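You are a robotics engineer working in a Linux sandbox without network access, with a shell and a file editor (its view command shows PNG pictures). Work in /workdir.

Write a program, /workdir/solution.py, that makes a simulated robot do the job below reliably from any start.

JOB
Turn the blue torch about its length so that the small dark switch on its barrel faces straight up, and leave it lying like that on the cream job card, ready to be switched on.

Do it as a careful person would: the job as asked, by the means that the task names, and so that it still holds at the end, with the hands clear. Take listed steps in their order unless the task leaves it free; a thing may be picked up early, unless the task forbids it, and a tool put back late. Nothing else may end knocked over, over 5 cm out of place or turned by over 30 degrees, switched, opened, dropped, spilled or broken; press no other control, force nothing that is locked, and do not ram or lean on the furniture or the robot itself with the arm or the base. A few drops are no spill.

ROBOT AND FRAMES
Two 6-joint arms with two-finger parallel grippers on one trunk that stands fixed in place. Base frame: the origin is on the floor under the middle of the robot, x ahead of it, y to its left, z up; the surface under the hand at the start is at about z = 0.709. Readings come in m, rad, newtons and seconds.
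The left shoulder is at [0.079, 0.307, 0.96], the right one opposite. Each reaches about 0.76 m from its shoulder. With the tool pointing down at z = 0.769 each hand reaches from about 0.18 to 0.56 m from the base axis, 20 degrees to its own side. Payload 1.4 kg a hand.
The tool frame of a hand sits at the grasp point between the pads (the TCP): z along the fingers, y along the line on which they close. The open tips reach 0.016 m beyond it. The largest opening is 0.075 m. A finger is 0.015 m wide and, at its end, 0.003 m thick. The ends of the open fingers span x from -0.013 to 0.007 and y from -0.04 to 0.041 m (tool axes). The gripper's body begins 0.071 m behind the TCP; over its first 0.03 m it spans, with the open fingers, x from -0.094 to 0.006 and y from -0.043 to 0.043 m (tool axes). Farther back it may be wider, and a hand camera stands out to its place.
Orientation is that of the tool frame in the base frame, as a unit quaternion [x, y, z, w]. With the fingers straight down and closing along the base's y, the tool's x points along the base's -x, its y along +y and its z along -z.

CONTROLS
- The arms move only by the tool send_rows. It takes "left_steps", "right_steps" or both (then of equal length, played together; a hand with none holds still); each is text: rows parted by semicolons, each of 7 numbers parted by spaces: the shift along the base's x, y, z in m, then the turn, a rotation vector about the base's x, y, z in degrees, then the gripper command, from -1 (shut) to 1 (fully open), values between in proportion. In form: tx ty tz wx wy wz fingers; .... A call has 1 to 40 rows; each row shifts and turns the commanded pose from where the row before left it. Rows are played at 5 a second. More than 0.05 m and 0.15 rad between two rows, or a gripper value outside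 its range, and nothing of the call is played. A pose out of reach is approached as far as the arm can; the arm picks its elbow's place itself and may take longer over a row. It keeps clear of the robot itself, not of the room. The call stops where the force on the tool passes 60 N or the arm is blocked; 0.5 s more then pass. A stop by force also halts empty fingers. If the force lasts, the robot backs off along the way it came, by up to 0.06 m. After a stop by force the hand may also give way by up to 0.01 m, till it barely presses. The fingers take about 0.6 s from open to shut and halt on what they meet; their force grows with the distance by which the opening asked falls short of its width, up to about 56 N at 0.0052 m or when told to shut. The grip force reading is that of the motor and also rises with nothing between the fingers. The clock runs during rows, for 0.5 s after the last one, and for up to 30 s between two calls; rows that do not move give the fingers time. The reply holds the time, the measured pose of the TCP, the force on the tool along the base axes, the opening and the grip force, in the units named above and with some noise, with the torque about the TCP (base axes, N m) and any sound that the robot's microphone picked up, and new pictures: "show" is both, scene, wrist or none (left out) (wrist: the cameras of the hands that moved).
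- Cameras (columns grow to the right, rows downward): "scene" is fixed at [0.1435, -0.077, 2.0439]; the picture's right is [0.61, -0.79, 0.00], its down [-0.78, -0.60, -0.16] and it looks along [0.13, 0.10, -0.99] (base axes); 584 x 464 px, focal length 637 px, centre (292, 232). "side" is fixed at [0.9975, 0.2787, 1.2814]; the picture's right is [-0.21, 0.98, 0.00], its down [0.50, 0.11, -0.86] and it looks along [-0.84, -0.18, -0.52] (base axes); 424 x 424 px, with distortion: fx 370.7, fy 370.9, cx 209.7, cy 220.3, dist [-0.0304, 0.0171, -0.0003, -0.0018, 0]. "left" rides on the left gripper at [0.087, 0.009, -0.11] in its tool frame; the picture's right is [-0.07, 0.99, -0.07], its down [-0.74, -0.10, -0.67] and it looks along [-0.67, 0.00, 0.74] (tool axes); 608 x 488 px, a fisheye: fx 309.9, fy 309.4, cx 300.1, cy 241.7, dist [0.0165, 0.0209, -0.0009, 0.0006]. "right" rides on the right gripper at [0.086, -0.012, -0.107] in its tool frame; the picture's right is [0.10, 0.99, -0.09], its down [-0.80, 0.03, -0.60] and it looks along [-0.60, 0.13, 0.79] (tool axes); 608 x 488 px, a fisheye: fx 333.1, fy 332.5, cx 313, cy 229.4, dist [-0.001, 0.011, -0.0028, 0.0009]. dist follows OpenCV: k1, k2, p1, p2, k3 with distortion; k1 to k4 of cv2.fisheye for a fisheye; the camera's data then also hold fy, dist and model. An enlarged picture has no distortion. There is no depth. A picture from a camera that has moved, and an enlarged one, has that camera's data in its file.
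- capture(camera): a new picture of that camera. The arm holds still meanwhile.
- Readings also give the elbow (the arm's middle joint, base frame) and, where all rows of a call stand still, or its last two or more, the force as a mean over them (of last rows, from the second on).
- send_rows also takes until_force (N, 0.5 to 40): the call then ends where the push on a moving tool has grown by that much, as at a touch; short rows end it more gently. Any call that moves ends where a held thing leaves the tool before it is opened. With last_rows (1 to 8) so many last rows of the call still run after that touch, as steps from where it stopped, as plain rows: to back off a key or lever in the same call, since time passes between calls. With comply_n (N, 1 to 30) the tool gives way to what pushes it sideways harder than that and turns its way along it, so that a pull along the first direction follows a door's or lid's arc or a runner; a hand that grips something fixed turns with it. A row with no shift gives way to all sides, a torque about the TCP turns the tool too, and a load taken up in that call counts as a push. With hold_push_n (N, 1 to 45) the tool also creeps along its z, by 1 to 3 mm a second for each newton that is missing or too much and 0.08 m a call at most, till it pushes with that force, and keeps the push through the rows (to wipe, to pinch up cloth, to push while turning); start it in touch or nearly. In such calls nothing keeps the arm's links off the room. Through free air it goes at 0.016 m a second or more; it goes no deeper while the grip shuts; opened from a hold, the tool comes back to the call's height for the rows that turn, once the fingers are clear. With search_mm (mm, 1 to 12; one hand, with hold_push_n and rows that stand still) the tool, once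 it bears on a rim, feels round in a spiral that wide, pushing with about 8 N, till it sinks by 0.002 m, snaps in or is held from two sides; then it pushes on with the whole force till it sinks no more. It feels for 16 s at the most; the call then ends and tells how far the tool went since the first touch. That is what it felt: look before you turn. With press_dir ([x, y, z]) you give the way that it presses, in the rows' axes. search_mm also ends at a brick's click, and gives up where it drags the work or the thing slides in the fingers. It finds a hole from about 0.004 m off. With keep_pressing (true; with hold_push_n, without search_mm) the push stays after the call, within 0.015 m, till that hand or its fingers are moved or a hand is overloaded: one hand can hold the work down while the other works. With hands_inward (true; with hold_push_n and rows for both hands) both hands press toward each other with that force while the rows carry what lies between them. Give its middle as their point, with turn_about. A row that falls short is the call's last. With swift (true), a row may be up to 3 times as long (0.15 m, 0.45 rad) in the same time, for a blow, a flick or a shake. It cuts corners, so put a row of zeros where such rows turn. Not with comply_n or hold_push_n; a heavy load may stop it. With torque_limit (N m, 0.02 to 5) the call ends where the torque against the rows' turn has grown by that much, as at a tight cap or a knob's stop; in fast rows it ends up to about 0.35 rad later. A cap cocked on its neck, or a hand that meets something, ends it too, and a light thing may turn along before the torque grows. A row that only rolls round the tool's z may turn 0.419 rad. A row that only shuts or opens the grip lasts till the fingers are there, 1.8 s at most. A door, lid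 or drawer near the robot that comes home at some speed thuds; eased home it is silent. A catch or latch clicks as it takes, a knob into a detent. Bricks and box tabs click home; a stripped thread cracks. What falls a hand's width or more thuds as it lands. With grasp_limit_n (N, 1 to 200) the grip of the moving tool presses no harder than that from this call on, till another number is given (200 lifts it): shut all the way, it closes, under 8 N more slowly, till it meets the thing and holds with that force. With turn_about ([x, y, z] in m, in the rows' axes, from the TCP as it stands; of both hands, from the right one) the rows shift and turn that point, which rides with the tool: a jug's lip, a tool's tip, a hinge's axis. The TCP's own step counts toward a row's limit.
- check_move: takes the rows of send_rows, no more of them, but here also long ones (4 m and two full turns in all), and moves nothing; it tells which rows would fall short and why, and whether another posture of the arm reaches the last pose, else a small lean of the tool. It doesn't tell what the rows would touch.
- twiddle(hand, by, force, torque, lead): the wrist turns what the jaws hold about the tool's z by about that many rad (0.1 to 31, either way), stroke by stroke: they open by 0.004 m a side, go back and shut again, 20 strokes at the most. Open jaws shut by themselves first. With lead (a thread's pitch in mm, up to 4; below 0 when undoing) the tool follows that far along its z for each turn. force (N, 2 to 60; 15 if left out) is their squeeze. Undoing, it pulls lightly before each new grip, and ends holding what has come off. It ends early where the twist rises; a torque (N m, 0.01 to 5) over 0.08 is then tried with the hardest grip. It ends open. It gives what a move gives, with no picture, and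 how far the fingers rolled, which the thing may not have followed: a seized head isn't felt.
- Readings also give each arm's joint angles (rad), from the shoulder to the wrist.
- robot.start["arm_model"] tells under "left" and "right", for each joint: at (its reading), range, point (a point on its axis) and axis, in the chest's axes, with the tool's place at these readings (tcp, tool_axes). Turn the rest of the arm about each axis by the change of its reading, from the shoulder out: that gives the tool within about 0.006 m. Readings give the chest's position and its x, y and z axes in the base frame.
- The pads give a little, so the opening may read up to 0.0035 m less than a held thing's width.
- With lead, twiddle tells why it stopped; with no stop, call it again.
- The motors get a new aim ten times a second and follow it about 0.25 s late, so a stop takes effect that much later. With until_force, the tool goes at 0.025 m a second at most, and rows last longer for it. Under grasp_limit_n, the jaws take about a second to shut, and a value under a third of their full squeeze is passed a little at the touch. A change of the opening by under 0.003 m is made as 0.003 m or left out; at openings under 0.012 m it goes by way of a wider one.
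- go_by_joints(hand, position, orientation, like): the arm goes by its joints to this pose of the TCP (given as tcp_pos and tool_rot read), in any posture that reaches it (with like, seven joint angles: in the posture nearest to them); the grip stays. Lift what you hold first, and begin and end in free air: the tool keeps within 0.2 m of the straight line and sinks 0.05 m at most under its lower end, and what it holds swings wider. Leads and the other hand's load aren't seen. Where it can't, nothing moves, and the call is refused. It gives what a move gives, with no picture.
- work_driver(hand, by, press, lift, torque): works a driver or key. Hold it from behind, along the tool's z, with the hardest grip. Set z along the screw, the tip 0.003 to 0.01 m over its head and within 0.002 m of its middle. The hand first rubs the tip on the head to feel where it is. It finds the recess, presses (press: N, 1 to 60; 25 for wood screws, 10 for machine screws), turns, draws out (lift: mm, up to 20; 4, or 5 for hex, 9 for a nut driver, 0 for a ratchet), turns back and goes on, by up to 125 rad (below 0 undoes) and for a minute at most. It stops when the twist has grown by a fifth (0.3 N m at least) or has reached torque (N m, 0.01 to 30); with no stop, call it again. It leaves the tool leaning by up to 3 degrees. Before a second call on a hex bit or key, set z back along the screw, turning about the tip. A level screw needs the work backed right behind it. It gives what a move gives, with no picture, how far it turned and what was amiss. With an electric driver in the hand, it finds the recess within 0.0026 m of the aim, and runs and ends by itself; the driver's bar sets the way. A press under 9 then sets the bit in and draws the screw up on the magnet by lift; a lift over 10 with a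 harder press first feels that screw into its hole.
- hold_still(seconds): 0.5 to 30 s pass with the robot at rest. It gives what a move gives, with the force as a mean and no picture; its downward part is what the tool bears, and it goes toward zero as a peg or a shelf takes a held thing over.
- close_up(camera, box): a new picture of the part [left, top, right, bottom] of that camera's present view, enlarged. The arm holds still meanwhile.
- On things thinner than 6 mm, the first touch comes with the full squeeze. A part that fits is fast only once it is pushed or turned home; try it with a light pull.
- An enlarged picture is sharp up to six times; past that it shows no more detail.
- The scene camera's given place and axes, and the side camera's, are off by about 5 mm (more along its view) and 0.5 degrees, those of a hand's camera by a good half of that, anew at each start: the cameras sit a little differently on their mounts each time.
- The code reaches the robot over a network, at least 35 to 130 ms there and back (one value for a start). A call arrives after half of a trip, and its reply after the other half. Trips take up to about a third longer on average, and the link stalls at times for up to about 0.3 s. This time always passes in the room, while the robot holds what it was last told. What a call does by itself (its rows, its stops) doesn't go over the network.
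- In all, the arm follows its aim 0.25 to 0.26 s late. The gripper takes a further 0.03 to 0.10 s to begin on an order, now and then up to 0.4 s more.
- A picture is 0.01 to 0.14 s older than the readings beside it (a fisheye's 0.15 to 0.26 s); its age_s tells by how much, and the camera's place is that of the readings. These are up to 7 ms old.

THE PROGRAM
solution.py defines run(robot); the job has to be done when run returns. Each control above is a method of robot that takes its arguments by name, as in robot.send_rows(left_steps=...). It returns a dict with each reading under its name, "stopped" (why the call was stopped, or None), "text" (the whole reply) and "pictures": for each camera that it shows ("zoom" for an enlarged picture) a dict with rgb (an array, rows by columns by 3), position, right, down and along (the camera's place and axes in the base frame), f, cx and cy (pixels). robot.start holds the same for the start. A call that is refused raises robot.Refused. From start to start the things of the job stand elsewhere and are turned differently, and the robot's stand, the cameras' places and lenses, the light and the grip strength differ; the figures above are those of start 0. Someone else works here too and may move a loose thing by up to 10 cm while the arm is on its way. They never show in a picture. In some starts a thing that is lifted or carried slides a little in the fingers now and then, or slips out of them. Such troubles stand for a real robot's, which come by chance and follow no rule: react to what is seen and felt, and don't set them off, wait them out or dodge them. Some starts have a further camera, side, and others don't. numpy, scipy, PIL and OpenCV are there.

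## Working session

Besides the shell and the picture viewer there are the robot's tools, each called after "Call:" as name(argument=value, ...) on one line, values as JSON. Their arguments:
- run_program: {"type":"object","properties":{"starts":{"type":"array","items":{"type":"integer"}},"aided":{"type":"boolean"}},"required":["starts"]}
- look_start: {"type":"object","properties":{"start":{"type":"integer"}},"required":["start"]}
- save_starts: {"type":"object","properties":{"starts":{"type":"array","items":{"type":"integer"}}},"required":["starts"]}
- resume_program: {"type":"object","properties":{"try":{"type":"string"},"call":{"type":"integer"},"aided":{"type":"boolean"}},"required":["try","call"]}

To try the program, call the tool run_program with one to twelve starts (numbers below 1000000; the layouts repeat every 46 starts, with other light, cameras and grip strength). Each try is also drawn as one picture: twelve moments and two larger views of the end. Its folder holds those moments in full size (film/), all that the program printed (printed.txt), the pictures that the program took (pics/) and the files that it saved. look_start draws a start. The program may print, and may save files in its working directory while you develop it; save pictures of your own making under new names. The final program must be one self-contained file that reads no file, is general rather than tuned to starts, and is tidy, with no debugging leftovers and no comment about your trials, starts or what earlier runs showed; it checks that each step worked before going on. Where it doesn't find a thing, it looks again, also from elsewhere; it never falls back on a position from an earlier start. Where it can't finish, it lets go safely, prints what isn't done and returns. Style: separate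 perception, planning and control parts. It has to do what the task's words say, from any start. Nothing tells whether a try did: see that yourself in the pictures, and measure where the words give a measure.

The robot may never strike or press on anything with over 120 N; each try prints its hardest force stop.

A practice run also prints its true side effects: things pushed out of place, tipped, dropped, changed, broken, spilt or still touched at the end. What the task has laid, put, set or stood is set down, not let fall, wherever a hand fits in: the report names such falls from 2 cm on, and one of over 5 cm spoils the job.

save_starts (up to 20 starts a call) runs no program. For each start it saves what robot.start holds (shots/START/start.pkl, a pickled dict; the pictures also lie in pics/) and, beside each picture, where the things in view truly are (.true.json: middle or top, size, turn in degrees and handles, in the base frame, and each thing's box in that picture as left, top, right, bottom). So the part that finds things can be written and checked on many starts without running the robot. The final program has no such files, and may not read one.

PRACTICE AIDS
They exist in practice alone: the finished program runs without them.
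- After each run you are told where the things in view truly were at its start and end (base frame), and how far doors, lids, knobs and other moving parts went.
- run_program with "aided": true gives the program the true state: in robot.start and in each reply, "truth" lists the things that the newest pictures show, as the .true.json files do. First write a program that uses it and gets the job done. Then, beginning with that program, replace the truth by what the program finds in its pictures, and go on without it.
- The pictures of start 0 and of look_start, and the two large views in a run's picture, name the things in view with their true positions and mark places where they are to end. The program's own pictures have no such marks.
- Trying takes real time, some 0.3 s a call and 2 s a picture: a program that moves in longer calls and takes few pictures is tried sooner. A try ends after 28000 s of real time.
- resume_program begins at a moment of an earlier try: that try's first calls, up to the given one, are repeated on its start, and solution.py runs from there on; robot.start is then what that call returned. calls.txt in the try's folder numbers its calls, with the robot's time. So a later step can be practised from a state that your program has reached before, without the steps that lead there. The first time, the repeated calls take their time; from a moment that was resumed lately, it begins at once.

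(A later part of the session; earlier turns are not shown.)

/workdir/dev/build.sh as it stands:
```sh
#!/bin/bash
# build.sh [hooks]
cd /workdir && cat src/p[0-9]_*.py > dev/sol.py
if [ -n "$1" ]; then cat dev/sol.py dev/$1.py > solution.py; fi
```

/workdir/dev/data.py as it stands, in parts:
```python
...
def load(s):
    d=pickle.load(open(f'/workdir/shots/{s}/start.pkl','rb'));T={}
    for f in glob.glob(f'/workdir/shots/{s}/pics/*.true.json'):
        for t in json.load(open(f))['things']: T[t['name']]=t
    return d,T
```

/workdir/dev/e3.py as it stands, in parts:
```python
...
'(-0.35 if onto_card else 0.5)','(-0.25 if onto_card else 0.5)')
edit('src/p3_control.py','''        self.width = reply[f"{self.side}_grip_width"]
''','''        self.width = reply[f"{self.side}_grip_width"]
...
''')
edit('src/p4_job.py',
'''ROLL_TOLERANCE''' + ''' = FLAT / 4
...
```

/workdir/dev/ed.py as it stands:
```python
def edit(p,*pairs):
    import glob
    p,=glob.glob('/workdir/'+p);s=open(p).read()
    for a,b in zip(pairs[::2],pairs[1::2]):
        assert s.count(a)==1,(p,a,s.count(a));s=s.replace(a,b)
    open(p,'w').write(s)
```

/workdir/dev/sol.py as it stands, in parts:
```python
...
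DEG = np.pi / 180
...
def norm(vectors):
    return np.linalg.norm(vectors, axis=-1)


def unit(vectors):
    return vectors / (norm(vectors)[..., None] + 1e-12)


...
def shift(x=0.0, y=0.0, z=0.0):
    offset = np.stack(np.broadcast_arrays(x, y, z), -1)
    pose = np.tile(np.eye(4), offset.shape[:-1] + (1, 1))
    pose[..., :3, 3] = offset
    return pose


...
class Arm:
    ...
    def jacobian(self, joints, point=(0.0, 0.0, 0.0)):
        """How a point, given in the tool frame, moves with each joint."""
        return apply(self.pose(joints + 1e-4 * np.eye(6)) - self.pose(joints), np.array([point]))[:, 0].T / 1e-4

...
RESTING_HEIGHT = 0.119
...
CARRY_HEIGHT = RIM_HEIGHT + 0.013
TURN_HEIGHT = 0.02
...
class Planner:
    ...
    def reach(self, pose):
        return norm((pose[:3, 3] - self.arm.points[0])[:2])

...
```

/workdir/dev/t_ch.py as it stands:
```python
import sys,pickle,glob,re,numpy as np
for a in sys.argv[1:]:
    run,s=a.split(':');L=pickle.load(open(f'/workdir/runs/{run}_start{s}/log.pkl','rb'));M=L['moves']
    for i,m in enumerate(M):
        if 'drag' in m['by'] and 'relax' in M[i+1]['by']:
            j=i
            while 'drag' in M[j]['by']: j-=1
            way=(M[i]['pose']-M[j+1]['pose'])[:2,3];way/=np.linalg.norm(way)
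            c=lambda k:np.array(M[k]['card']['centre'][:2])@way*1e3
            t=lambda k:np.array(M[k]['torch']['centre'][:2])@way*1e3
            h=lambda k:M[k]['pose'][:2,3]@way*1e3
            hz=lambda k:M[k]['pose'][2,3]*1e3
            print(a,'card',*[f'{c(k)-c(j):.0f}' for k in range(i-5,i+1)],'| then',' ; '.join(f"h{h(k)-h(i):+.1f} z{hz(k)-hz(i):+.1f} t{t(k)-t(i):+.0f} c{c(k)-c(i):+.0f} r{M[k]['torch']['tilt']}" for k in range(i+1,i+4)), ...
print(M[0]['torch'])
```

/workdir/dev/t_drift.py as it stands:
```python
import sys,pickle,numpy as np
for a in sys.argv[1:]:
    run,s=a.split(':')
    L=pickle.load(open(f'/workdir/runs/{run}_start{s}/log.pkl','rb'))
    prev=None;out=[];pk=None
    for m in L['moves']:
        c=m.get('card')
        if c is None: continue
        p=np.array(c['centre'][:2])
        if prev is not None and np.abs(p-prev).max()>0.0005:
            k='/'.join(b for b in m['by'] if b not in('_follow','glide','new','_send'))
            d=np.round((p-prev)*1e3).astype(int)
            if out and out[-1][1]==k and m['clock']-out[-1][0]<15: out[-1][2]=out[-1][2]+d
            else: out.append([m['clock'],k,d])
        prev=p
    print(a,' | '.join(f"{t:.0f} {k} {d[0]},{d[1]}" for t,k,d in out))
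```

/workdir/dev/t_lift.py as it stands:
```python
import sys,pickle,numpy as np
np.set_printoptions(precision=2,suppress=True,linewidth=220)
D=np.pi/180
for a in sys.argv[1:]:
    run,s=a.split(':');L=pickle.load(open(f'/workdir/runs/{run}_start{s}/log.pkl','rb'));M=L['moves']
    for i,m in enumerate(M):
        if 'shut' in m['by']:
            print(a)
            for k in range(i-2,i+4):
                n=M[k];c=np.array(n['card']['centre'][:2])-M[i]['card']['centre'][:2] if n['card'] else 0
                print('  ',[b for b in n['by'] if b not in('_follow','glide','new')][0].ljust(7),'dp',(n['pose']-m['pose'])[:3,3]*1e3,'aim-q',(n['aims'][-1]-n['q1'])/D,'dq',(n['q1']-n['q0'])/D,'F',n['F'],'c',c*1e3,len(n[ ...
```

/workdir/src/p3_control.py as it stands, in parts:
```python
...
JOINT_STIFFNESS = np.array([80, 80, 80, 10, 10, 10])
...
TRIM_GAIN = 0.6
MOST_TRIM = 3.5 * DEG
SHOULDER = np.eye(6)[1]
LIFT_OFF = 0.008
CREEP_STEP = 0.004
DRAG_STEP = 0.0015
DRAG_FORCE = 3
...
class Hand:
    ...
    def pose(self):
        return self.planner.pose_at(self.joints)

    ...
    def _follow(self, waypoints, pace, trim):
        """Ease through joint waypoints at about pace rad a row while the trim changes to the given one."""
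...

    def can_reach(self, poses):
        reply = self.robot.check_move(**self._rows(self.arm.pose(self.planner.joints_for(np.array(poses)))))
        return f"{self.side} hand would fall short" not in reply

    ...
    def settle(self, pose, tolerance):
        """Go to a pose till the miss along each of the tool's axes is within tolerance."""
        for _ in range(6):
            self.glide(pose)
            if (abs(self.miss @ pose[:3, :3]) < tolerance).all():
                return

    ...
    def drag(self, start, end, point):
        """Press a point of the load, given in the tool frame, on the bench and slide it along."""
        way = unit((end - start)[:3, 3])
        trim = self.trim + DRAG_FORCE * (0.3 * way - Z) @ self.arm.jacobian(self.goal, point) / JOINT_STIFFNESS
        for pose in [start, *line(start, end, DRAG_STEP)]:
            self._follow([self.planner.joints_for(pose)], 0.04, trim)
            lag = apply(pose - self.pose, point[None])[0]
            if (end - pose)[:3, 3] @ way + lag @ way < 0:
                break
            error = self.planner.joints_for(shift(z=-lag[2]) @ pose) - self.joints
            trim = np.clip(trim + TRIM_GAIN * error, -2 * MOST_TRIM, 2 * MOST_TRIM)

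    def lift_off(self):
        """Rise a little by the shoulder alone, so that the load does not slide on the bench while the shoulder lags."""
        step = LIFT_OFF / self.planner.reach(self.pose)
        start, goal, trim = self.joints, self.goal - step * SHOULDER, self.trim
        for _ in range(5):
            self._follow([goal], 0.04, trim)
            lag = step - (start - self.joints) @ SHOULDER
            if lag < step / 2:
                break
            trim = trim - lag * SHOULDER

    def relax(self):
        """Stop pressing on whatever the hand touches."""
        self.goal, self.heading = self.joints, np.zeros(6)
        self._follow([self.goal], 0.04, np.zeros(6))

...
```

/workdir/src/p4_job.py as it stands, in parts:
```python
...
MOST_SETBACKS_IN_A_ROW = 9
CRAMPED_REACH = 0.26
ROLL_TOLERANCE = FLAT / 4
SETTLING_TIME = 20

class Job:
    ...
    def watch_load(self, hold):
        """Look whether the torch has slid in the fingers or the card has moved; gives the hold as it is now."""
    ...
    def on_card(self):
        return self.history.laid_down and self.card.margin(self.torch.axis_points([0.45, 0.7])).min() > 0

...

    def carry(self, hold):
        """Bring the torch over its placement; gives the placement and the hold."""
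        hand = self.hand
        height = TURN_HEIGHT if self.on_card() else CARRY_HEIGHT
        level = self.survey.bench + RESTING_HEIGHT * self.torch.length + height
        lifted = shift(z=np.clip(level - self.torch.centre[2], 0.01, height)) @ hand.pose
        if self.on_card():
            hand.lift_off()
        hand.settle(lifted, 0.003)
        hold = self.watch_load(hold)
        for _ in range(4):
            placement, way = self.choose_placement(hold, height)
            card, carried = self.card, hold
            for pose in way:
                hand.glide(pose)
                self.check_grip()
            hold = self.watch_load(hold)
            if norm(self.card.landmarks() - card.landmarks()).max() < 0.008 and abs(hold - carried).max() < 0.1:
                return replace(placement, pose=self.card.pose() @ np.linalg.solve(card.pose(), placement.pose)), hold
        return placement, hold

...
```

Call:
run_program(starts=[33,25,24,27,29,32,34,30], aided=true)

```text
start 33: the program ran to its end; ended at 735 s after 531 calls; force stops 0; side effects: none; picture: runs/029_start33/film.png
truly, at the start (base frame, m): torch middle [0.594, 0.103, 0.768], turned -134.0 degrees; job card middle [0.634, -0.066, 0.714], turned -161.0 degrees; dark green tray middle [0.526, 0.183, 0.73], turned -136.0 degrees; shaft blank middle [0.548, 0.132, 0.723], turned -46.0 degrees; red parts bin middle [0.474, 0.402, 0.74], turned -149.0 degrees; steel shaft stand middle [0.422, 0.5, 0.733], turned -96.0 degrees
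truly, at the end (base frame, m): torch middle [0.595, -0.069, 0.737], turned -131.0 degrees; job card middle [0.6, -0.068, 0.714], turned -162.0 degrees; steel shaft stand middle [0.422, 0.5, 0.733], turned -96.0 degrees; red parts bin middle [0.474, 0.402, 0.74], turned -149.0 degrees; comparator lever middle [0.497, 0.638, 0.826], turned to -0.0 degrees (shut 0.0, open 50.0); dark green tray middle [0.526, 0.183, 0.73], turned -136.0 degrees
truly, parts that move: comparator plunger slides from 0 (shut) to 12 (open) mm: -0 at the start, -0 to -0 on the way, -0 at the end; green comparator button slides from 0 (shut) to 3 (open) mm: -0 at the start, -0 to -0 on the way, -0 at the end; comparator lever turns from 0 (shut) to 50 (open) degrees: -0 at the start, -0 to -0 on the way, -0 at the end; yellow gauge case lid turns from 0 (shut) to 110 (open) degrees: -0 at the start, -0 to -0 on the way, -0 at the end; dog thumb screw turns from 0 (shut) to 810 (open) degrees: 0 at the start, 0 to 0 on the way, 0 at the end; dog screw stem slides from 0 (shut) to 3 (open) mm: -0 at the start, -0 to -0 on the way, -0 at the end

start 25: the program ran to its end; ended at 320 s after 191 calls; force stops 0; side effects: none; picture: runs/029_start25/film.png
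truly, at the start (base frame, m): torch middle [0.354, -0.014, 0.77], turned 171.0 degrees; job card middle [0.225, -0.228, 0.717], turned 46.0 degrees; steel shaft stand middle [0.564, 0.422, 0.735], turned -155.0 degrees; shaft blank middle [0.519, -0.321, 0.883], turned -169.0 degrees; shaft blank middle [0.528, -0.305, 0.889], turned -171.0 degrees; red parts bin middle [0.59, 0.279, 0.743], turned 175.0 degrees; shaft blank middle [0.54, -0.337, 0.883], turned 2.0 degrees; shaft blank middle [0.552, -0.34, 0.897], turned 10.0 degrees; shaft blank middle [0.549, -0.344, 0.889], turned 5.0 degrees; shaft blank middle [0.557, -0.328, 0.894], turned 12.0 degrees; shaft blank middle [0.569, -0.293, 0.896], turned -165.0 degrees; shaft blank middle [0.549, -0.367, 0.883], turned 2.0 degrees; driving dog middle [0.356, -0.408, 0.723], turned -167.0 degrees; shaft blank middle [0.571, -0.336, 0.889], turned 8.0 degrees; shaft blank middle [0.564, -0.367, 0.89], turned 4.0 degrees; dog thumb screw middle [0.392, -0.4, 0.723], turned to 0.0 degrees (shut 0.0, open 810.0)
truly, at the end (base frame, m): torch middle [0.249, -0.245, 0.741], turned -116.0 degrees; job card middle [0.218, -0.223, 0.717], turned 43.0 degrees; shaft blank middle [0.519, -0.321, 0.883], turned -169.0 degrees; driving dog middle [0.356, -0.408, 0.723], turned -167.0 degrees; shaft blank middle [0.528, -0.305, 0.889], turned -171.0 degrees; shaft blank middle [0.54, -0.337, 0.883], turned 2.0 degrees; shaft blank middle [0.549, -0.344, 0.889], turned 5.0 degrees; shaft blank middle [0.549, -0.367, 0.883], turned 2.0 degrees; shaft blank middle [0.552, -0.34, 0.897], turned 10.0 degrees; shaft blank middle [0.557, -0.328, 0.894], turned 12.0 degrees; shaft blank middle [0.564, -0.367, 0.89], turned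 4.0 degrees; shaft blank middle [0.571, -0.336, 0.889], turned 8.0 degrees; shaft blank middle [0.376, -0.547, 0.721], turned 178.0 degrees; shaft blank middle [0.569, -0.293, 0.896], turned -165.0 degrees; shaft blank middle [0.582, -0.324, 0.886], turned 2.0 degrees; shaft blank middle [0.59, -0.344, 0.889], turned 7.0 degrees
truly, parts that move: dog thumb screw turns from 0 (shut) to 810 (open) degrees: 0 at the start, 0 to 0 on the way, 0 at the end; dog screw stem slides from 0 (shut) to 3 (open) mm: -0 at the start, -0 to -0 on the way, -0 at the end; yellow gauge case lid turns from 0 (shut) to 110 (open) degrees: -0 at the start, -0 to -0 on the way, -0 at the end

start 24: the program ran to its end; ended at 295 s after 205 calls; force stops 0; side effects: none; picture: runs/029_start24/film.png
truly, at the start (base frame, m): torch middle [0.362, 0.071, 0.748], turned 176.0 degrees; job card middle [0.425, -0.036, 0.724], turned -20.0 degrees; dark green tray middle [0.377, 0.154, 0.739], turned 176.0 degrees; shaft blank middle [0.355, 0.104, 0.732], turned -94.0 degrees; red parts bin middle [0.483, 0.364, 0.749], turned -159.0 degrees; shaft blank middle [0.558, -0.206, 0.89], turned 178.0 degrees; shaft blank middle [0.57, -0.192, 0.896], turned 176.0 degrees; steel shaft stand middle [0.419, 0.479, 0.741], turned -159.0 degrees; shaft blank middle [0.574, -0.226, 0.89], turned -11.0 degrees; shaft blank middle [0.582, -0.235, 0.896], turned -7.0 degrees; shaft blank middle [0.586, -0.232, 0.903], turned -3.0 degrees; shaft blank middle [0.593, -0.221, 0.9], turned -1.0 degrees; shaft blank middle [0.577, -0.257, 0.89], turned -11.0 degrees; shaft blank middle [0.612, -0.19, 0.902], turned -178.0 degrees; shaft blank middle [0.604, -0.232, 0.896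], turned -5.0 degrees; shaft blank middle [0.591, -0.261, 0.897], turned -9.0 degrees
truly, at the end (base frame, m): torch middle [0.418, -0.051, 0.745], turned -159.0 degrees; job card middle [0.428, -0.027, 0.724], turned -21.0 degrees; driving dog middle [0.423, -0.369, 0.729], turned 146.0 degrees; steel shaft stand middle [0.419, 0.479, 0.741], turned -159.0 degrees; dog thumb screw middle [0.454, -0.389, 0.729], turned to 0.0 degrees (shut 0.0, open 810.0); red parts bin middle [0.483, 0.364, 0.749], turned -159.0 degrees; shaft blank middle [0.577, -0.257, 0.89], turned -11.0 degrees; shaft blank middle [0.558, -0.206, 0.89], turned 178.0 degrees; shaft blank middle [0.574, -0.226, 0.89], turned -11.0 degrees; shaft blank middle [0.591, -0.261, 0.897], turned -9.0 degrees; shaft blank middle [0.465, -0.499, 0.728], turned -173.0 degrees; shaft blank middle [0.582, -0.235, 0.896], turned -7.0 degrees; shaft blank middle [0.586, -0.232, 0.903], turned -3.0 degrees; shaft blank middle [0.57, -0.192, 0.896], turned 176.0 degrees; dark green tray middle [0.377, 0.153, 0.739], turned 176.0 degrees; shaft blank middle [0.593, -0.221, 0.9], turned -1.0 degrees
truly, parts that move: dog thumb screw turns from 0 (shut) to 810 (open) degrees: 0 at the start, 0 to 0 on the way, 0 at the end; yellow gauge case lid turns from 0 (shut) to 110 (open) degrees: -0 at the start, -0 to -0 on the way, -0 at the end

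start 27: the program ran to its end; ended at 249 s after 144 calls; force stops 0; side effects: none; picture: runs/029_start27/film.png
truly, at the start (base frame, m): torch middle [0.369, 0.052, 0.728], turned 178.0 degrees; job card middle [0.403, -0.078, 0.703], turned -95.0 degrees; shaft blank middle [0.36, 0.083, 0.711], turned -92.0 degrees; dark green tray middle [0.381, 0.132, 0.718], turned 178.0 degrees; shaft blank middle [0.555, -0.281, 0.865], turned 170.0 degrees; shaft blank middle [0.61, -0.273, 0.878], turned 173.0 degrees; red parts bin middle [0.501, 0.305, 0.727], turned 179.0 degrees; shaft blank middle [0.646, -0.317, 0.866], turned -20.0 degrees; driving dog middle [0.389, -0.413, 0.709], turned 145.0 degrees; shaft blank middle [0.641, -0.348, 0.865], turned -23.0 degrees; shaft blank middle [0.652, -0.344, 0.872], turned -25.0 degrees; dog thumb screw middle [0.418, -0.433, 0.709], turned to 0.0 degrees (shut 0.0, open 810.0); shaft blank middle [0.643, -0.366, 0.865], turned -21.0 degrees; shaft blank middle [0.664, -0.37, 0.865], turned -19.0 degrees
truly, at the end (base frame, m): torch middle [0.379, -0.074, 0.725], turned 129.0 degrees; job card middle [0.403, -0.078, 0.703], turned -95.0 degrees; driving dog middle [0.389, -0.413, 0.709], turned 145.0 degrees; shaft blank middle [0.555, -0.281, 0.865], turned 170.0 degrees; dog thumb screw middle [0.418, -0.433, 0.709], turned to 0.0 degrees (shut 0.0, open 810.0); steel shaft stand middle [0.467, 0.487, 0.723], turned 129.0 degrees; shaft blank middle [0.412, -0.56, 0.707], turned -178.0 degrees; red parts bin middle [0.501, 0.305, 0.727], turned 179.0 degrees; dark green tray middle [0.381, 0.131, 0.718], turned 178.0 degrees; shaft blank middle [0.641, -0.348, 0.865], turned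 -23.0 degrees; shaft blank middle [0.643, -0.366, 0.865], turned -21.0 degrees; shaft blank middle [0.646, -0.317, 0.866], turned -20.0 degrees; shaft blank middle [0.652, -0.344, 0.872], turned -25.0 degrees; shaft blank middle [0.36, 0.082, 0.711], turned -92.0 degrees; shaft blank middle [0.664, -0.37, 0.865], turned -19.0 degrees; ground shaft middle [0.659, -0.447, 0.827], turned 171.0 degrees
truly, parts that move: dog thumb screw turns from 0 (shut) to 810 (open) degrees: 0 at the start, 0 to 0 on the way, 0 at the end; yellow gauge case lid turns from 0 (shut) to 110 (open) degrees: -0 at the start, -0 to -0 on the way, -0 at the end

start 29: the program ran to its end; ended at 236 s after 150 calls; force stops 0; side effects: none; picture: runs/029_start29/film.png
truly, at the start (base frame, m): torch middle [0.331, 0.044, 0.787], turned 179.0 degrees; job card middle [0.427, -0.059, 0.764], turned 124.0 degrees; shaft blank middle [0.37, 0.117, 0.773], turned -92.0 degrees; dark green tray middle [0.393, 0.171, 0.78], turned 178.0 degrees; red parts bin middle [0.476, 0.377, 0.794], turned 178.0 degrees; driving dog middle [0.423, -0.392, 0.77], turned 125.0 degrees; dog thumb screw middle [0.445, -0.424, 0.77], turned to 0.0 degrees (shut 0.0, open 810.0); shaft blank middle [0.675, -0.342, 0.951], turned -19.0 degrees
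truly, at the end (base frame, m): torch middle [0.402, -0.072, 0.788], turned 169.0 degrees; job card middle [0.428, -0.059, 0.764], turned 124.0 degrees; driving dog middle [0.423, -0.392, 0.77], turned 125.0 degrees; dog thumb screw middle [0.445, -0.424, 0.77], turned to 0.0 degrees (shut 0.0, open 810.0); red parts bin middle [0.476, 0.377, 0.794], turned 178.0 degrees; shaft blank middle [0.4, -0.576, 0.769], turned -177.0 degrees; dark green tray middle [0.393, 0.172, 0.78], turned 178.0 degrees; steel shaft stand middle [0.487, 0.53, 0.787], turned -139.0 degrees; shaft blank middle [0.37, 0.117, 0.773], turned -92.0 degrees
truly, parts that move: dog thumb screw turns from 0 (shut) to 810 (open) degrees: 0 at the start, 0 to 0 on the way, 0 at the end; yellow gauge case lid turns from 0 (shut) to 110 (open) degrees: -0 at the start, -0 to -0 on the way, -0 at the end

start 32: the program ran to its end; ended at 197 s after 117 calls; force stops 0; side effects: none; picture: runs/029_start32/film.png
truly, at the start (base frame, m): torch middle [0.323, 0.075, 0.795], turned -179.0 degrees; job card middle [0.281, -0.071, 0.773], turned 20.0 degrees; shaft blank middle [0.351, 0.147, 0.781], turned -89.0 degrees; dark green tray middle [0.37, 0.202, 0.789], turned -179.0 degrees; dog thumb screw middle [0.469, -0.334, 0.779], turned to 0.0 degrees (shut 0.0, open 810.0); driving dog middle [0.448, -0.367, 0.779], turned -122.0 degrees; shaft blank middle [0.657, -0.312, 0.958], turned -16.0 degrees; yellow gauge case lid middle [0.679, -0.05, 0.806], turned to -0.0 degrees (shut 0.0, open 110.0); yellow gauge case middle [0.679, -0.049, 0.787], turned -174.0 degrees; shaft blank middle [0.675, -0.338, 0.951], turned -9.0 degrees; ground shaft middle [0.683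, -0.348, 0.909], turned -179.0 degrees; yellow hole plate middle [0.712, -0.31, 0.862], turned -179.0 degrees; ground shaft middle [0.708, -0.323, 0.909], turned -179.0 degrees; blue crate middle [0.715, -0.303, 0.887], turned -179.0 degrees; red parts bin middle [0.55, 0.445, 0.802], turned -156.0 degrees
truly, at the end (base frame, m): torch middle [0.274, -0.049, 0.796], turned 157.0 degrees; job card middle [0.283, -0.076, 0.773], turned 21.0 degrees; driving dog middle [0.448, -0.367, 0.779], turned -122.0 degrees; dark green tray middle [0.37, 0.202, 0.789], turned -179.0 degrees; steel shaft stand middle [0.413, 0.536, 0.792], turned 133.0 degrees; dog thumb screw middle [0.469, -0.334, 0.779], turned to 0.0 degrees (shut 0.0, open 810.0); shaft blank middle [0.427, -0.538, 0.777], turned -175.0 degrees; shaft blank middle [0.577, -0.32, 0.958], turned -8.0 degrees; shaft blank middle [0.571, -0.289, 0.966], turned -2.0 degrees; shaft blank middle [0.351, 0.147, 0.782], turned -89.0 degrees; shaft blank middle [0.578, -0.277, 0.962], turned 0.0 degrees; shaft blank middle [0.591, -0.289, 0.958], turned -3.0 degrees; shaft blank middle [0.61, -0.301, 0.957], turned -4.0 degrees; shaft blank middle [0.605, -0.279, 0.955], turned -9.0 degrees; shaft blank middle [0.616, -0.318, 0.958], turned -12.0 degrees; red parts bin middle [0.55, 0.445, 0.802], turned -156.0 degrees
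truly, parts that move: dog thumb screw turns from 0 (shut) to 810 (open) degrees: 0 at the start, 0 to 0 on the way, 0 at the end; yellow gauge case lid turns from 0 (shut) to 110 (open) degrees: -0 at the start, -0 to -0 on the way, -0 at the end; feed handwheel turns from -720 (shut) to 720 (open) degrees: 0 at the start, 0 to 0 on the way, 0 at the end; dog screw stem slides from -1 (shut) to 3 (open) mm: 0 at the start, 0 to 0 on the way, 0 at the end

start 34: the program ran to its end; ended at 402 s after 265 calls; force stops 0; side effects: none; picture: runs/029_start34/film.png
truly, at the start (base frame, m): torch middle [0.36, 0.033, 0.761], turned 174.0 degrees; job card middle [0.328, -0.12, 0.711], turned -99.0 degrees; shaft blank middle [0.365, 0.081, 0.719], turned -96.0 degrees; dark green tray middle [0.389, 0.129, 0.725], turned 174.0 degrees; dog thumb screw middle [0.39, -0.363, 0.717], turned to 0.0 degrees (shut 0.0, open 810.0); driving dog middle [0.357, -0.377, 0.717], turned -157.0 degrees; shaft blank middle [0.621, -0.341, 0.881], turned -28.0 degrees; shaft blank middle [0.611, -0.363, 0.875], turned -24.0 degrees; red parts bin middle [0.518, 0.295, 0.736], turned 177.0 degrees; ground shaft middle [0.637, -0.378, 0.837], turned 168.0 degrees; ground shaft middle [0.632, -0.401, 0.837], turned 168.0 degrees; ground shaft middle [0.628, -0.423, 0.837], turned 168.0 degrees; yellow hole plate middle [0.671, -0.351, 0.793], turned 168.0 degrees; shaft blank middle [0.366, -0.528, 0.715], turned 178.0 degrees; ground shaft middle [0.665, -0.361, 0.837], turned 168.0 degrees; ground shaft middle [0.623, -0.445, 0.837], turned 168.0 degrees
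truly, at the end (base frame, m): torch middle [0.351, -0.129, 0.735], turned -57.0 degrees; job card middle [0.329, -0.119, 0.711], turned -101.0 degrees; driving dog middle [0.357, -0.377, 0.717], turned -157.0 degrees; dog thumb screw middle [0.39, -0.363, 0.717], turned to 0.0 degrees (shut 0.0, open 810.0); shaft blank middle [0.366, -0.528, 0.715], turned 178.0 degrees; steel shaft stand middle [0.466, 0.409, 0.731], turned -137.0 degrees; shaft blank middle [0.582, -0.267, 0.888], turned 170.0 degrees; shaft blank middle [0.611, -0.363, 0.875], turned -24.0 degrees; shaft blank middle [0.621, -0.341, 0.881], turned -28.0 degrees; red parts bin middle [0.518, 0.295, 0.736], turned 177.0 degrees; shaft blank middle [0.632, -0.368, 0.875], turned -22.0 degrees; ground shaft middle [0.623, -0.445, 0.837], turned 168.0 degrees; dark green tray middle [0.389, 0.129, 0.725], turned 174.0 degrees; ground shaft middle [0.628, -0.423, 0.837], turned 168.0 degrees; ground shaft middle [0.632, -0.401, 0.837], turned 168.0 degrees; ground shaft middle [0.637, -0.378, 0.837], turned 168.0 degrees
truly, parts that move: dog thumb screw turns from 0 (shut) to 810 (open) degrees: 0 at the start, 0 to 0 on the way, 0 at the end; yellow gauge case lid turns from 0 (shut) to 110 (open) degrees: -0 at the start, -0 to -0 on the way, -0 at the end; dog screw stem slides from 0 (shut) to 3 (open) mm: -0 at the start, -0 to -0 on the way, -0 at the end

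start 30: the program ran to its end; ended at 265 s after 157 calls; force stops 0; side effects: none; picture: runs/029_start30/film.png
truly, at the start (base frame, m): torch middle [0.735, 0.086, 0.818], turned -180.0 degrees; job card middle [0.587, -0.087, 0.789], turned -25.0 degrees
truly, at the end (base frame, m): torch middle [0.578, -0.069, 0.815], turned 111.0 degrees; job card middle [0.572, -0.093, 0.789], turned -22.0 degrees
truly, parts that move: dog screw stem slides from -1 (shut) to 3 (open) mm: -0 at the start, -0 to -0 on the way, -0 at the end; dog thumb screw turns from 0 (shut) to 810 (open) degrees: 0 at the start, 0 to 0 on the way, 0 at the end; yellow gauge case lid turns from 0 (shut) to 110 (open) degrees: -0 at the start, -0 to -0 on the way, -0 at the end
```

```bash
cd /workdir/dev && python summ.py 029; python t_drift.py 029:33 029:30 029:25 029:24 029:34; python t_lift.py 029:33 | sed -n 8,28p; python t_ch.py 029:33
```

```text
24 r18:rest21 r18/18:(1>18) r18/-18:(2>18) r18/-18:(2>3) => ('scene', '-1.8', '21') DONE
25 r-6:rest20 r-10/18:(2>18) r-10:(1>3) => ('scene', '-3.7', '21') DONE
27 r18:rest21 <slip> r-10/-18:(2>2) => ('scene', '-2.4', '20') DONE
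29 <the fingers did not get down round the torch.> <the fingers did not get down round the torch.> r18:rest20 r18/18:(3>2) => ('scene', '-1.0', '20') DONE
30 l46/-18H:rest11 l46/18:(2>4) => ('scene', '6.4', '14') DONE
32 r10:rest21 r10/18:(1>2) => ('scene', '3.3', '16') DONE
33 <the torch is not under the fingers.> r50:rest20 r42/18:(1>18) ~ <the right arm can't follow its path.> r34/18:(2>18) r34/-18:(1>15) r34/-18:(-3>-18) r34:(1>18) <slip> r46/-18:rest53 r42/18:rest20 r34/18:rest-18 => ('right', '-17.6', '36') ['Not done: the switch does not face straight up.']
34 r18:rest21 r14/18:(2>18) r18/18:(1>18) r18/-18:(-2>-18) r18/18:(1>2) => ('scene', '-2.1', '20') DONE
029:33 127 creep -3,-2 | 131 relax 1,0 | 132 open_to/unclasp/put_down -1,0 | 155 shut/pick 0,-1 | 158 lift_off/carry -1,0 | 194 drag 0,-1 | 197 open_to/unclasp/put_down -1,-4 | 221 lift_off/carry -3,0 | 271 open_to/unclasp/withdraw 0,-1 | 329 shut/pick -2,2 | 332 lift_off/carry -3,-1 | 373 open_to/unclasp/put_down -3,2 | 403 lift_off/carry -4,-1 | 432 drag 0,1 | 464 lift_off/carry 0,1 | 502 drag -1,2 | 506 open_to/unclasp/put_down -2,3 | 508 withdraw 0,1 | 531 shut/pick -1,0 | 532 lift_off/carry -4,-2 | 538 settle 4,3 | 574 creep 1,0 | 582 shut/pick -1,0 | 585 lift_off/carry -2,0 | 587 settle -13,-5 | 605 creep 3,1 | 641 lift_off/carry -1,-1 | 667 creep 4,1 | 670 relax -2,-1 | 672 open_to/unclasp/put_down 0,3 | 695 shut/pick 0,2 | 697 lift_off/carry -2,-2 | 719 creep 3,-1 | 724 relax 0,-1
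029:30 156 creep -5,2 | 162 relax -1,0 | 163 open_to/unclasp/put_down 1,0 | 194 shut/pick -1,0 | 197 lift_off/carry -1,0 | 199 settle -5,5 | 220 drag -2,-13 | 233 relax -1,0
029:25 164 creep -1,-4 | 168 relax 0,1 | 197 lift_off/carry 0,1 | 226 drag -2,2 | 230 open_to/unclasp/put_down -3,3 | 285 drag -1,1 | 288 relax 0,1
029:24 93 relax 0,-1 | 119 shut/pick 0,1 | 121 lift_off/carry 0,-1 | 146 drag 2,4 | 152 open_to/unclasp/put_down -1,4 | 154 withdraw -1,1 | 175 shut/pick 1,-1 | 204 drag 0,1 | 232 lift_off/carry -1,0 | 260 drag 2,1 | 264 open_to/unclasp/put_down 1,0
029:34 105 relax 0,-1 | 157 drag 3,-1 | 163 open_to/unclasp/put_down 1,-1 | 186 shut/pick 1,0 | 239 drag -2,1 | 241 relax -1,0 | 242 open_to/unclasp/put_down -1,-1 | 304 drag -1,1 | 306 open_to/unclasp/put_down 2,2 | 334 lift_off/carry 1,0 | 364 drag -1,0 | 368 relax -1,0 | 369 open_to/unclasp/put_down 0,1
029:33
   creep   dp [-2.28 -0.37  1.78] aim-q [ 0.16  1.44 -1.36 -0.46  0.07 -0.08] dq [ 0.26  0.39  0.13 -0.48  0.17  0.2 ] F [-5.8, -2.9, 1.7] c [0. 1.] 3
   creep   dp [-0.3   0.2  -0.21] aim-q [ 0.19  1.28 -1.15 -0.36  0.11  0.01] dq [-0.02  0.59 -0.53 -0.34  0.01 -0.03] F [-5.6, -2.6, 1.6] c [0. 1.] 3
   shut    dp [0. 0. 0.] aim-q [ 0.2   1.31 -1.21 -0.25  0.03 -0.06] dq [-0.01 -0.03  0.06 -0.11  0.08  0.07] F [-5.0, -2.4, 1.8] c [0. 0.] 4
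   lift_off dp [-0.    0.3   0.91] aim-q [ 0.21 -0.13 -1.27 -0.25  0.17  0.02] dq [-0.01 -0.13  0.06 -0.   -0.14 -0.08] F [0.2, 0.1, -2.2] c [0. 0.] 3
   lift_off dp [0.1  0.3  1.31] aim-q [ 0.21 -0.73 -1.24 -0.31  0.17  0.02] dq [-0.   -0.03 -0.04  0.07 -0.   -0.  ] F [2.9, 1.2, -3.7] c [-1.  0.] 3
   lift_off dp [0.12 0.31 1.69] aim-q [ 0.19 -1.35 -0.99 -0.7   0.07 -0.1 ] dq [ 0.02  0.02 -0.25  0.39  0.09  0.12] F [1.9, 0.4, -3.4] c [-1.  0.] 3
029:33
   creep   dp [-1.26 -1.68  3.78] aim-q [ 0.38  0.33 -0.   -0.42  0.17  0.59] dq [ 0.1   0.95 -0.96  0.03  0.05  0.08] F [-6.0, -2.6, 0.9] c [0. 0.] 3
   creep   dp [-1.28 -1.29 -0.84] aim-q [ 0.44  0.24 -0.03 -0.42  0.16  0.63] dq [ 0.05  0.72 -0.39 -0.17  0.05  0.05] F [-5.7, -3.4, 2.1] c [0. 0.] 3
   shut    dp [0. 0. 0.] aim-q [ 0.4   0.27 -0.13  0.15  0.24  0.71] dq [ 0.04 -0.03  0.1  -0.57 -0.07 -0.08] F [-1.6, -1.7, 1.2] c [0. 0.] 4
   lift_off dp [-0.68  0.32  0.36] aim-q [ 0.27 -1.38  0.19 -0.43 -0.04  0.62] dq [ 0.13  0.04 -0.32  0.59  0.28  0.08] F [-6.6, -3.2, 0.2] c [-1.  1.] 3
   lift_off dp [-0.67  0.02  1.26] aim-q [ 0.33 -2.13  0.35 -0.77  0.07  0.66] dq [-0.06 -0.06 -0.17  0.33 -0.11 -0.04] F [3.7, 1.9, -4.0] c [-1.  1.] 3
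   lift_off dp [-1.16  0.03  1.34] aim-q [ 0.29 -2.88  0.43 -1.02  0.02  0.63] dq [ 0.03 -0.01 -0.08  0.25  0.05  0.04] F [-5.4, -3.7, -2.4] c [-2.  0.] 3
029:33
   creep   dp [-1.76  1.83  5.5 ] aim-q [-0.42  0.57  0.39 -0.42 -0.17 -0.17] dq [ 0.04  0.69 -0.02 -0.61  0.18  0.08] F [-2.8, 0.4, 1.8] c [ 2. -2.] 3
   creep   dp [-2.7  -0.59 -1.  ] aim-q [-0.37  0.52  0.11 -0.57 -0.12 -0.  ] dq [-0.22  0.76 -0.11 -0.12 -0.12 -0.25] F [-5.6, -1.2, 2.3] c [ 2. -2.] 3
   shut    dp [0. 0. 0.] aim-q [-0.33  0.34  0.48 -0.28 -0.1  -0.03] dq [-0.04  0.17 -0.38 -0.29 -0.02  0.03] F [-4.5, -1.9, 0.7] c [0. 0.] 4
   lift_off dp [-0.39 -0.29  1.1 ] aim-q [-0.25 -1.18  0.6  -0.72  0.11 -0.07] dq [-0.08 -0.13 -0.12  0.44 -0.21  0.04] F [0.6, 0.4, -2.3] c [0. 0.] 3
   lift_off dp [-0.79 -0.39  1.31] aim-q [-0.19 -1.82  0.7  -1.    0.33 -0.06] dq [-0.06 -0.02 -0.1   0.28 -0.22 -0.01] F [5.2, 1.8, -4.1] c [-1. -1.] 3
   lift_off dp [-1.28 -0.49  1.7 ] aim-q [-0.18 -2.45  0.92 -1.49  0.42  0.04] dq [-0.01 -0.01 -0.22  0.49 -0.09 -0.11] F [-0.3, -0.5, -4.4] c [-2. -1.] 3
029:33 card 0 0 0 0 0 1 | then h-0.1 z-0.1 t-0 c+0 r17 ; h-0.2 z-0.4 t+8 c+4 r0 ; h-6.1 z+69.6 t+8 c+4 r0 r 0
029:33 card 0 0 0 0 0 0 | then h-1.3 z-0.5 t+0 c+0 r19 ; h-0.8 z+0.6 t+6 c+3 r33 ; h-6.1 z+71.6 t+6 c+3 r33 r 33
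029:33 card 0 0 1 1 1 1 | then h-2.2 z+0.1 t+0 c+0 r15 ; h-2.5 z+0.8 t-4 c+0 r0 ; h-10.7 z+72.2 t-4 c+0 r0 r 0
029:33 card 0 0 0 0 1 2 | then h-1.5 z+0.3 t+1 c+0 r19 ; h-1.5 z+4.4 t+7 c+4 r36 ; h+9.4 z+75.4 t+8 c+4 r36 r 36
{'name': 'torch', 'centre': [0.594, 0.103, 0.768], 'size': [0.168, 0.045, 0.045], 'yaw': -134.0, 'tilt': 0, 'foot_top_z': [0.745, 0.79], 'handles': [[0.61, 0.12, 0.763]]}
```

```bash
cd /workdir/dev && cat > t_lift.py <<'E'
import sys,pickle,numpy as np
np.set_printoptions(precision=1,suppress=True,linewidth=220)
D=np.pi/180
for a in sys.argv[1:]:
    run,s=a.split(':');L=pickle.load(open(f'/workdir/runs/{run}_start{s}/log.pkl','rb'));M=L['moves']
    for i,m in enumerate(M[:-1]):
        if 'lift_off' in M[i+1]['by'] and 'lift_off' not in m['by']:
            b=np.array([.06,.3 if m['side']=='left' else -.3]);u=m['pose'][:2,3]-b;R=np.linalg.norm(u);u/=R
            o=[];k=i+1;n2=0
            while n2<2 and k<len(M):
                n=M[k];c=np.array(n['card']['centre'][:2])-m['card']['centre'][:2]
                dp=(n['pose']-m['pose'])[:3,3]*1e3;n2+='lift_off' not in n['by']
                o.append(f"{'L' if 'lift_off' in n['by'] else 's'} r{dp[:2]@u:+.1f} z{dp[2]:+.1f} c{c@u*1e3:+.0f} {((n['q1']-m['q1'])/D)[1:4]}");k+=1
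            print(a,f'R{R:.2f}',' | '.join(o))
E
python t_lift.py 029:33 029:30 029:25 029:24 029:34
```

```text
029:33 R0.61 L r+0.1 z+0.9 c+0 [-0.1  0.1 -0. ] | L r+0.2 z+1.3 c-1 [-0.2  0.   0.1] | L r+0.2 z+1.7 c-1 [-0.1 -0.2  0.5] | L r-0.4 z+2.5 c-1 [-0.2 -0.4  1. ] | L r-2.1 z+5.4 c-1 [-0.8 -0.2  1.8] | s r+0.2 z+25.1 c-1 [-3.2 -0.1  3.3] | s r-0.9 z+23.9 c-1 [-3.2  0.2  3.2]
029:33 R0.59 L r-0.5 z+0.4 c-0 [ 0.  -0.3  0.6] | L r-0.6 z+1.3 c-0 [-0.  -0.5  0.9] | L r-1.0 z+1.3 c-2 [-0.  -0.6  1.2] | L r-3.1 z+2.7 c-3 [-0.3 -0.6  2. ] | L r-2.7 z+6.2 c-3 [-0.7 -0.7  2.4] | s r-1.6 z+23.9 c-3 [-2.8 -0.7  4.1] | s r-1.6 z+23.8 c-3 [-2.7 -0.7  4.1]
029:33 R0.58 L r-0.5 z+1.1 c+0 [-0.1 -0.1  0.4] | L r-0.9 z+1.3 c-1 [-0.2 -0.2  0.7] | L r-1.4 z+1.7 c-2 [-0.2 -0.4  1.2] | L r-2.8 z+2.5 c-3 [-0.4 -0.4  1.7] | L r-1.9 z+7.9 c-3 [-1.  -0.4  2.2] | s r-5.2 z+19.5 c-3 [-2.6 -0.4  4.6] | s r-3.6 z+21.7 c-3 [-2.6 -0.9  4.9]
029:33 R0.57 L r+0.7 z+1.0 c+0 [-0.1 -0.1  0. ] | L r+0.3 z+1.8 c-1 [-0.2 -0.2  0.4] | L r-1.8 z+2.3 c-3 [-0.4 -0.2  1.1] | L r-3.4 z+2.8 c-4 [-0.5 -0.3  1.8] | s r-4.3 z+18.3 c-4 [-2.5 -0.4  4.1] | s r-3.3 z+19.9 c-4 [-2.6 -0.5  4.2]
029:33 R0.59 L r+0.7 z+0.9 c+0 [ 0.4 -0.9  0.6] | L r-0.2 z+1.4 c+1 [-0.  -0.3  0.5] | L r-2.6 z+4.1 c+0 [ 0.  -1.2  2. ] | L r+1.6 z+12.8 c+0 [-0.2 -2.4  2.7] | L r+2.0 z+15.7 c+0 [-0.7 -2.2  2.7] | s r+3.3 z+28.7 c+0 [-1.5 -3.4  4.4] | s r+1.8 z+29.9 c+0 [-2.7 -1.4  3.6]
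029:33 R0.59 L r+0.8 z+1.3 c+1 [-0.1  0.1 -0.2] | L r+0.5 z+1.7 c-0 [-0.2 -0.   0.1] | L r-0.3 z+2.1 c-0 [-0.3 -0.1  0.5] | L r-2.8 z+3.6 c-4 [-0.6 -0.2  1.7] | s r+5.2 z+34.7 c+0 [-4.1  0.2  2.3] | s r-20.4 z+105.1 c+0 [-17.2   7.4   7.8]
029:33 R0.62 L r+0.7 z+0.7 c+0 [ 0.1 -0.3  0.2] | L r-0.9 z+0.8 c-1 [-0.3  0.4 -0. ] | L r-2.1 z+1.7 c-2 [-0.6  0.6  0.3] | s r-14.2 z+4.2 c-16 [-2.3  2.   3.3] | s r-13.3 z+6.2 c-16 [-2.5  1.8  3.6]
029:33 R0.58 L r+1.2 z+0.6 c+1 [-0.  -0.1 -0.2] | L r+1.4 z+1.1 c+1 [-0.1 -0.  -0.2] | L r-1.1 z+2.6 c-2 [-0.1 -0.6  1.3] | L r+0.1 z+3.4 c-1 [-0.2 -0.8  1.3] | L r+0.1 z+5.7 c-1 [-0.3 -1.2  1.9] | s r+0.8 z+23.7 c-1 [-2.  -2.   4.4] | s r-3.2 z+25.3 c-1 [-6.6  6.  -0.5]
029:33 R0.56 L r+0.4 z+0.9 c+0 [-0.3  0.4 -0.3] | L r-1.1 z+1.3 c-2 [-0.3  0.1  0.4] | L r-1.8 z+1.2 c-3 [-0.7  1.1 -0.4] | s r-4.9 z+16.8 c-3 [-3.1  1.9  1.6] | s r-3.2 z+18.6 c-3 [-2.9  1.2  2. ]
029:30 R0.63 L r+0.3 z+1.1 c+0 [-0.1  0.  -0. ] | L r+0.3 z+1.6 c+0 [-0.2  0.   0. ] | L r-0.8 z+2.0 c-1 [-0.5  0.5 -0.2] | s r-7.9 z+7.5 c-8 [-0.9 -1.6  5.1] | s r-3.3 z+15.3 c-8 [-1.  -2.8  5.5]
029:25 R0.17 L r+15.4 z+3.5 c+0 [-2.7  0.3 -1.9] | s r+4.3 z+17.2 c+0 [-5.   0.8  2.1] | s r+2.3 z+17.4 c+0 [-5.   0.9  2.4]
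029:25 R0.20 L r+12.8 z+6.0 c+0 [-2.4  0.  -1.1] | s r+2.2 z+18.2 c+0 [-4.6  0.1  3.5] | s r+6.8 z+18.9 c+0 [-3.3 -2.5  5.9]
029:24 R0.42 L r+0.2 z+1.8 c+0 [-0.2 -0.1  0.3] | L r-0.3 z+3.9 c-1 [-0.7 -0.1  0.8] | s r-2.7 z+18.6 c-1 [-2.9 -0.6  4.1] | s r-3.2 z+23.2 c-1 [-2.6 -4.2  9.7]
029:24 R0.41 L r+0.4 z+1.7 c+0 [-0.4  0.3 -0.3] | L r+2.1 z+4.5 c+0 [-1.   0.5 -0.5] | s r-1.3 z+17.7 c+0 [-2.4 -0.4  2.9] | s r+1.0 z+18.9 c+0 [-3.9  1.4  0.6]
029:24 R0.41 L r+0.5 z+1.6 c-1 [-0.2 -0.1  0.2] | L r+2.7 z+6.2 c-1 [-1.1  0.2 -0.1] | s r-3.0 z+18.0 c-1 [-2.5 -0.1  3. ] | s r+0.3 z+20.3 c-1 [-2.5 -0.8  3.3]
029:34 R0.29 L r+4.4 z+5.1 c+0 [-1.3  0.1 -0.2] | s r-1.3 z+18.1 c+0 [-3.5 -0.2  3.9] | s r-2.2 z+19.8 c+0 [-7.1  3.7 -0.7]
029:34 R0.29 L r+2.9 z+4.4 c+0 [-1.2  0.2 -0.1] | s r+0.1 z+17.6 c+0 [-3.7 -0.2  3.7] | s r+3.4 z+18.9 c+0 [-3.8 -1.3  5.1]
029:34 R0.33 L r+2.2 z+3.8 c+0 [-0.7 -0.3  0.6] | L r+5.3 z+9.3 c+0 [-1.7 -0.3  0.8] | s r-3.4 z+18.9 c+0 [-4.7 -0.2  5.5] | s r-1.3 z+20.2 c+0 [-4.7 -0.6  5.7]
029:34 R0.34 L r+1.8 z+1.5 c+1 [-0.5  0.3 -0.5] | L r+7.5 z+5.6 c+1 [-1.2  0.  -0.8] | s r+2.2 z+19.7 c+1 [-2.8 -0.2  2.3] | s r-2.5 z+22.9 c+1 [-8.1  7.6 -4.8]
```

```bash
cd /workdir/dev && python - <<'E'
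import re
from ed import edit
s=open('/workdir/src/p3_control.py').read()
old=s[s.index('    def lift_off'):s.index('    def relax')]
edit('src/p3_control.py',old,'''    def lift_off(self):
        """Take the load's weight, then rise by the shoulder alone: it lags most, and the other joints would drag the load."""
        height, step = self.pose[2, 3], LIFT_OFF / self.planner.reach(self.pose) * SHOULDER
        goal, trim = self.goal - step, self.trim + self._trim_for(LOAD_WEIGHT * Z, np.zeros(3))
        for steps in range(10):
            self._follow([goal], 0.04, trim - steps * step)
            if self.pose[2, 3] - height > 0.8 * LIFT_OFF:
                break

''',
'''        trim = self.trim + DRAG_FORCE * (0.3 * way - Z) @ self.arm.jacobian(self.goal, point) / JOINT_STIFFNESS
''','''        trim = self.trim + self._trim_for(DRAG_FORCE * (0.3 * way - Z), point)
''',
'''    def can_reach(self''','''    def _trim_for(self, force, point):
        """The trim with which a point, given in the tool frame, exerts a force."""
        return force @ self.arm.jacobian(self.goal, point) / JOINT_STIFFNESS

    def can_reach(self''',
'LIFT_OFF = 0.008\n','LIFT_OFF = 0.006\nLOAD_WEIGHT = 2\n',
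'MOST_TRIM = 3.5 * DEG','MOST_TRIM = 4 * DEG')
edit('src/p4_job.py','''        if self.on_card():
            hand.lift_off()
''','''        if self.on_card():
            self.slide_card_back()
            lifted = shift(z=lift) @ hand.pose
            hand.lift_off()
''')
s=open('/workdir/src/p4_job.py').read()
old=s[s.index('    def carry'):s.index('        hold = self.watch_load(hold)\n        for _ in range(4)')]
edit('src/p4_job.py',old,'''    def slide_card_back(self):
        """Undo some of the card's drift by sliding the gripped torch, and the card under it, the other way."""
        drift = self.history.card_drift * [1, 1, 0]
        if norm(drift) > CARD_SLIDE:
            self.hand.drag(self.hand.pose, shift(*-CARD_SLIDE * unit(drift)) @ self.hand.pose, np.zeros(3))
            self.hand.relax()

    def carry(self, hold):
        """Bring the torch over its placement; gives the placement and the hold."""
        hand, height = self.hand, CARRY_HEIGHT
        if self.on_card():
            height = TURN_HEIGHT
            self.slide_card_back()
        level = self.survey.bench + RESTING_HEIGHT * self.torch.length + height
        lifted = shift(z=np.clip(level - self.torch.centre[2], 0.01, height)) @ hand.pose
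        if self.on_card():
            hand.lift_off()
        hand.settle(lifted, 0.003)
''','CRAMPED_REACH = 0.26\n','CRAMPED_REACH = 0.26\nCARD_SLIDE = 0.01\n')
E
python t_lean.py 024 025 026 028 029; cat t_lean.py; grep -n -B6 -A3 "can't follow" /workdir/runs/029_start33/printed.txt | cut -c1-200; grep -n -B5 "did not get down" /workdir/runs/029_start29/printed.txt | cut -c1-200
```

```text
away/ok/onto
true lean, way 1 {-3: '0/0/0', -2: '0/0/0', -1: '0/0/0', 0: '0/1/2', 1: '1/5/6', 2: '0/6/4', 3: '0/1/1'} bias 0.07 0.63
true lean, way -1 {-3: '1/0/0', -2: '1/0/0', -1: '1/0/0', 0: '0/1/1', 1: '0/6/9', 2: '1/15/12', 3: '0/2/3'} bias 0.16 0.98
cmd {0.0: '0/1/1', 0.5: '1/2/4', 1.0: '3/8/11', 1.5: '0/21/22', 2.0: '1/5/0'}
vertex/head {-5: '1/0/0', 0: '1/0/1', 1: '1/1/4', 2: '0/0/1'}
import sys,re,glob,numpy as np
from collections import defaultdict
R=[]
for run in sys.argv[1:]:
  for f in sorted(glob.glob(f'/workdir/runs/{run}_start*/printed.txt')):
    sg=0;kind='None';st=int(re.search(r'start(\d+)',f)[1])
    for l in open(f).read().split('\n'):
        if l.startswith('grasp'): g=l.split();flat=g[5]!='0' and g[9]!='0.17'
        elif 'place edge' in l: kind=l.split()[2];roll=float(l.split()[-1])
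        elif 'relax' in l: m=re.search(r'tilt (\d+)',l);t0=m and int(m[1]);sg=1
        elif l.startswith(('Trying','Setback')): sg=0
        elif l.startswith('[') and sg:
            sg=0;m=re.search(r'tilt (\d+)',l);s=1 if roll>0 else -1
            if kind!='None' and m and t0: r=s*(18-int(m[1]));R.append((st,flat,abs(roll),s,s*(18-t0),0 if abs(r)<8 else np.sign(r)))
R=np.array(R,float);K=R[(R[:,1]>0)&(R[:,0]!=0)]
f=lambda k:f"{(k==-1).sum()}/{(k==0).sum()}/{(k==1).sum()}"
print('away/ok/onto')
for s in(1,-1): print('true lean, way',s,{int(t):f(K[(K[:,4]==t)&(K[:,3]==s),5]) for t in np.unique(K[:,4])},'bias',(K[K[:,3]==s,4]-K[K[:,3]==s,2]).mean().round(2),(K[K[:,3]==s,4]-K[K[:,3]==s,2]).std().round(2))
c=np.round(K[:,2]*2)/2
print('cmd',{float(t):f(K[c==t,5]) for t in np.unique(c)})
K=R[R[:,1]==0];print('vertex/head',{int(t):f(K[K[:,4]==t,5]) for t in np.unique(K[:,4])})
69-      v27 right card True [ 0.631 -0.073  0.71 ] -160.1 | err [ 5.5  1.3 -4.4]
70-      hold [0. 0. 0.] aside -0.6 turn [0. 0. 0.]
71-  place edge -1 cost 2.9 [ 0.615 -0.102  0.73 ] yaw 62.9 pitch 2.0 roll -1.3 
72-[262] v28 right torch [ 0.614 -0.103  0.744] yaw 62.9 pitch -2.6 roll -7.3 | err [ 5.2  0.6 -6.7] -1.1 tilt 21  sc 0.91
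73-      v28 right card True [ 0.631 -0.073  0.71 ] -160.1 | err [ 5.   1.2 -4.4]
74-      hold [ 2.3 -1.7  6. ] aside -0.1 turn [ 5.7  5.2 -0.3]
75:Setback: the right arm can't follow its path.
76-      creep [ 1.8  0.2 37.5] F [-3.7, -0.3, 3.5] w 0.0284 [0.707, 0.78]
77-      relax F [-6.0, -2.3, -0.4] w 0.0284 tilt 20
78-[304] v29 scene torch [ 0.613 -0.099  0.719] yaw 62.3 pitch 2.5 roll -19.3 | err [  4.8   2.5 -17.9] -1.7 tilt 36  sc 0.52
20-[46] v12 right torch [0.328 0.044 0.784] yaw -0.9 pitch 3.9 roll 20.9 | err [-3.5 -0.4 -3.2] 0.1 tilt 0  sc 0.98
21-      settle [ 0.2 -0.8  1.4] F [-1.5, 0.5, 2.1] w 0.0343
22-[49] v13 right torch [0.327 0.044 0.785] yaw -0.9 pitch 3.9 roll 21.1 | err [-3.9 -0.3 -2.4] 0.1 tilt 0  sc 0.98
23-      settle [ 0.5 -0.2 -1.2] F [0.6, -0.7, 1.5] w 0.0343
24-      creep [-0.5 -1.   8. ] F [-1.2, -3.4, 8.9] w 0.0342 [0.764, 0.809]
25:Setback: the fingers did not get down round the torch.
--
29-[75] v15 right torch [0.326 0.045 0.784] yaw -0.7 pitch 3.7 roll 21.0 | err [-4.8  0.8 -2.9] 0.3 tilt 0  sc 1.00
30-      settle [-1.9  0.5 -1. ] F [-0.7, 0.3, 0.4] w 0.0343
31-[78] v16 right torch [0.327 0.043 0.785] yaw -0.9 pitch 3.9 roll 21.3 | err [-3.7 -0.5 -2.4] 0.1 tilt 0  sc 0.97
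32-      settle [-0.9 -0.3 -0.4] F [-1.5, -1.0, 1.6] w 0.0343
33-      creep [ 0.7  1.  23.3] F [0.2, 1.5, 7.2] w 0.0342 [0.764, 0.809]
34:Setback: the fingers did not get down round the torch.
```

```bash
cd /workdir/dev && ./build.sh hooks && python -c "import sol"
```

```text
(no output)
```

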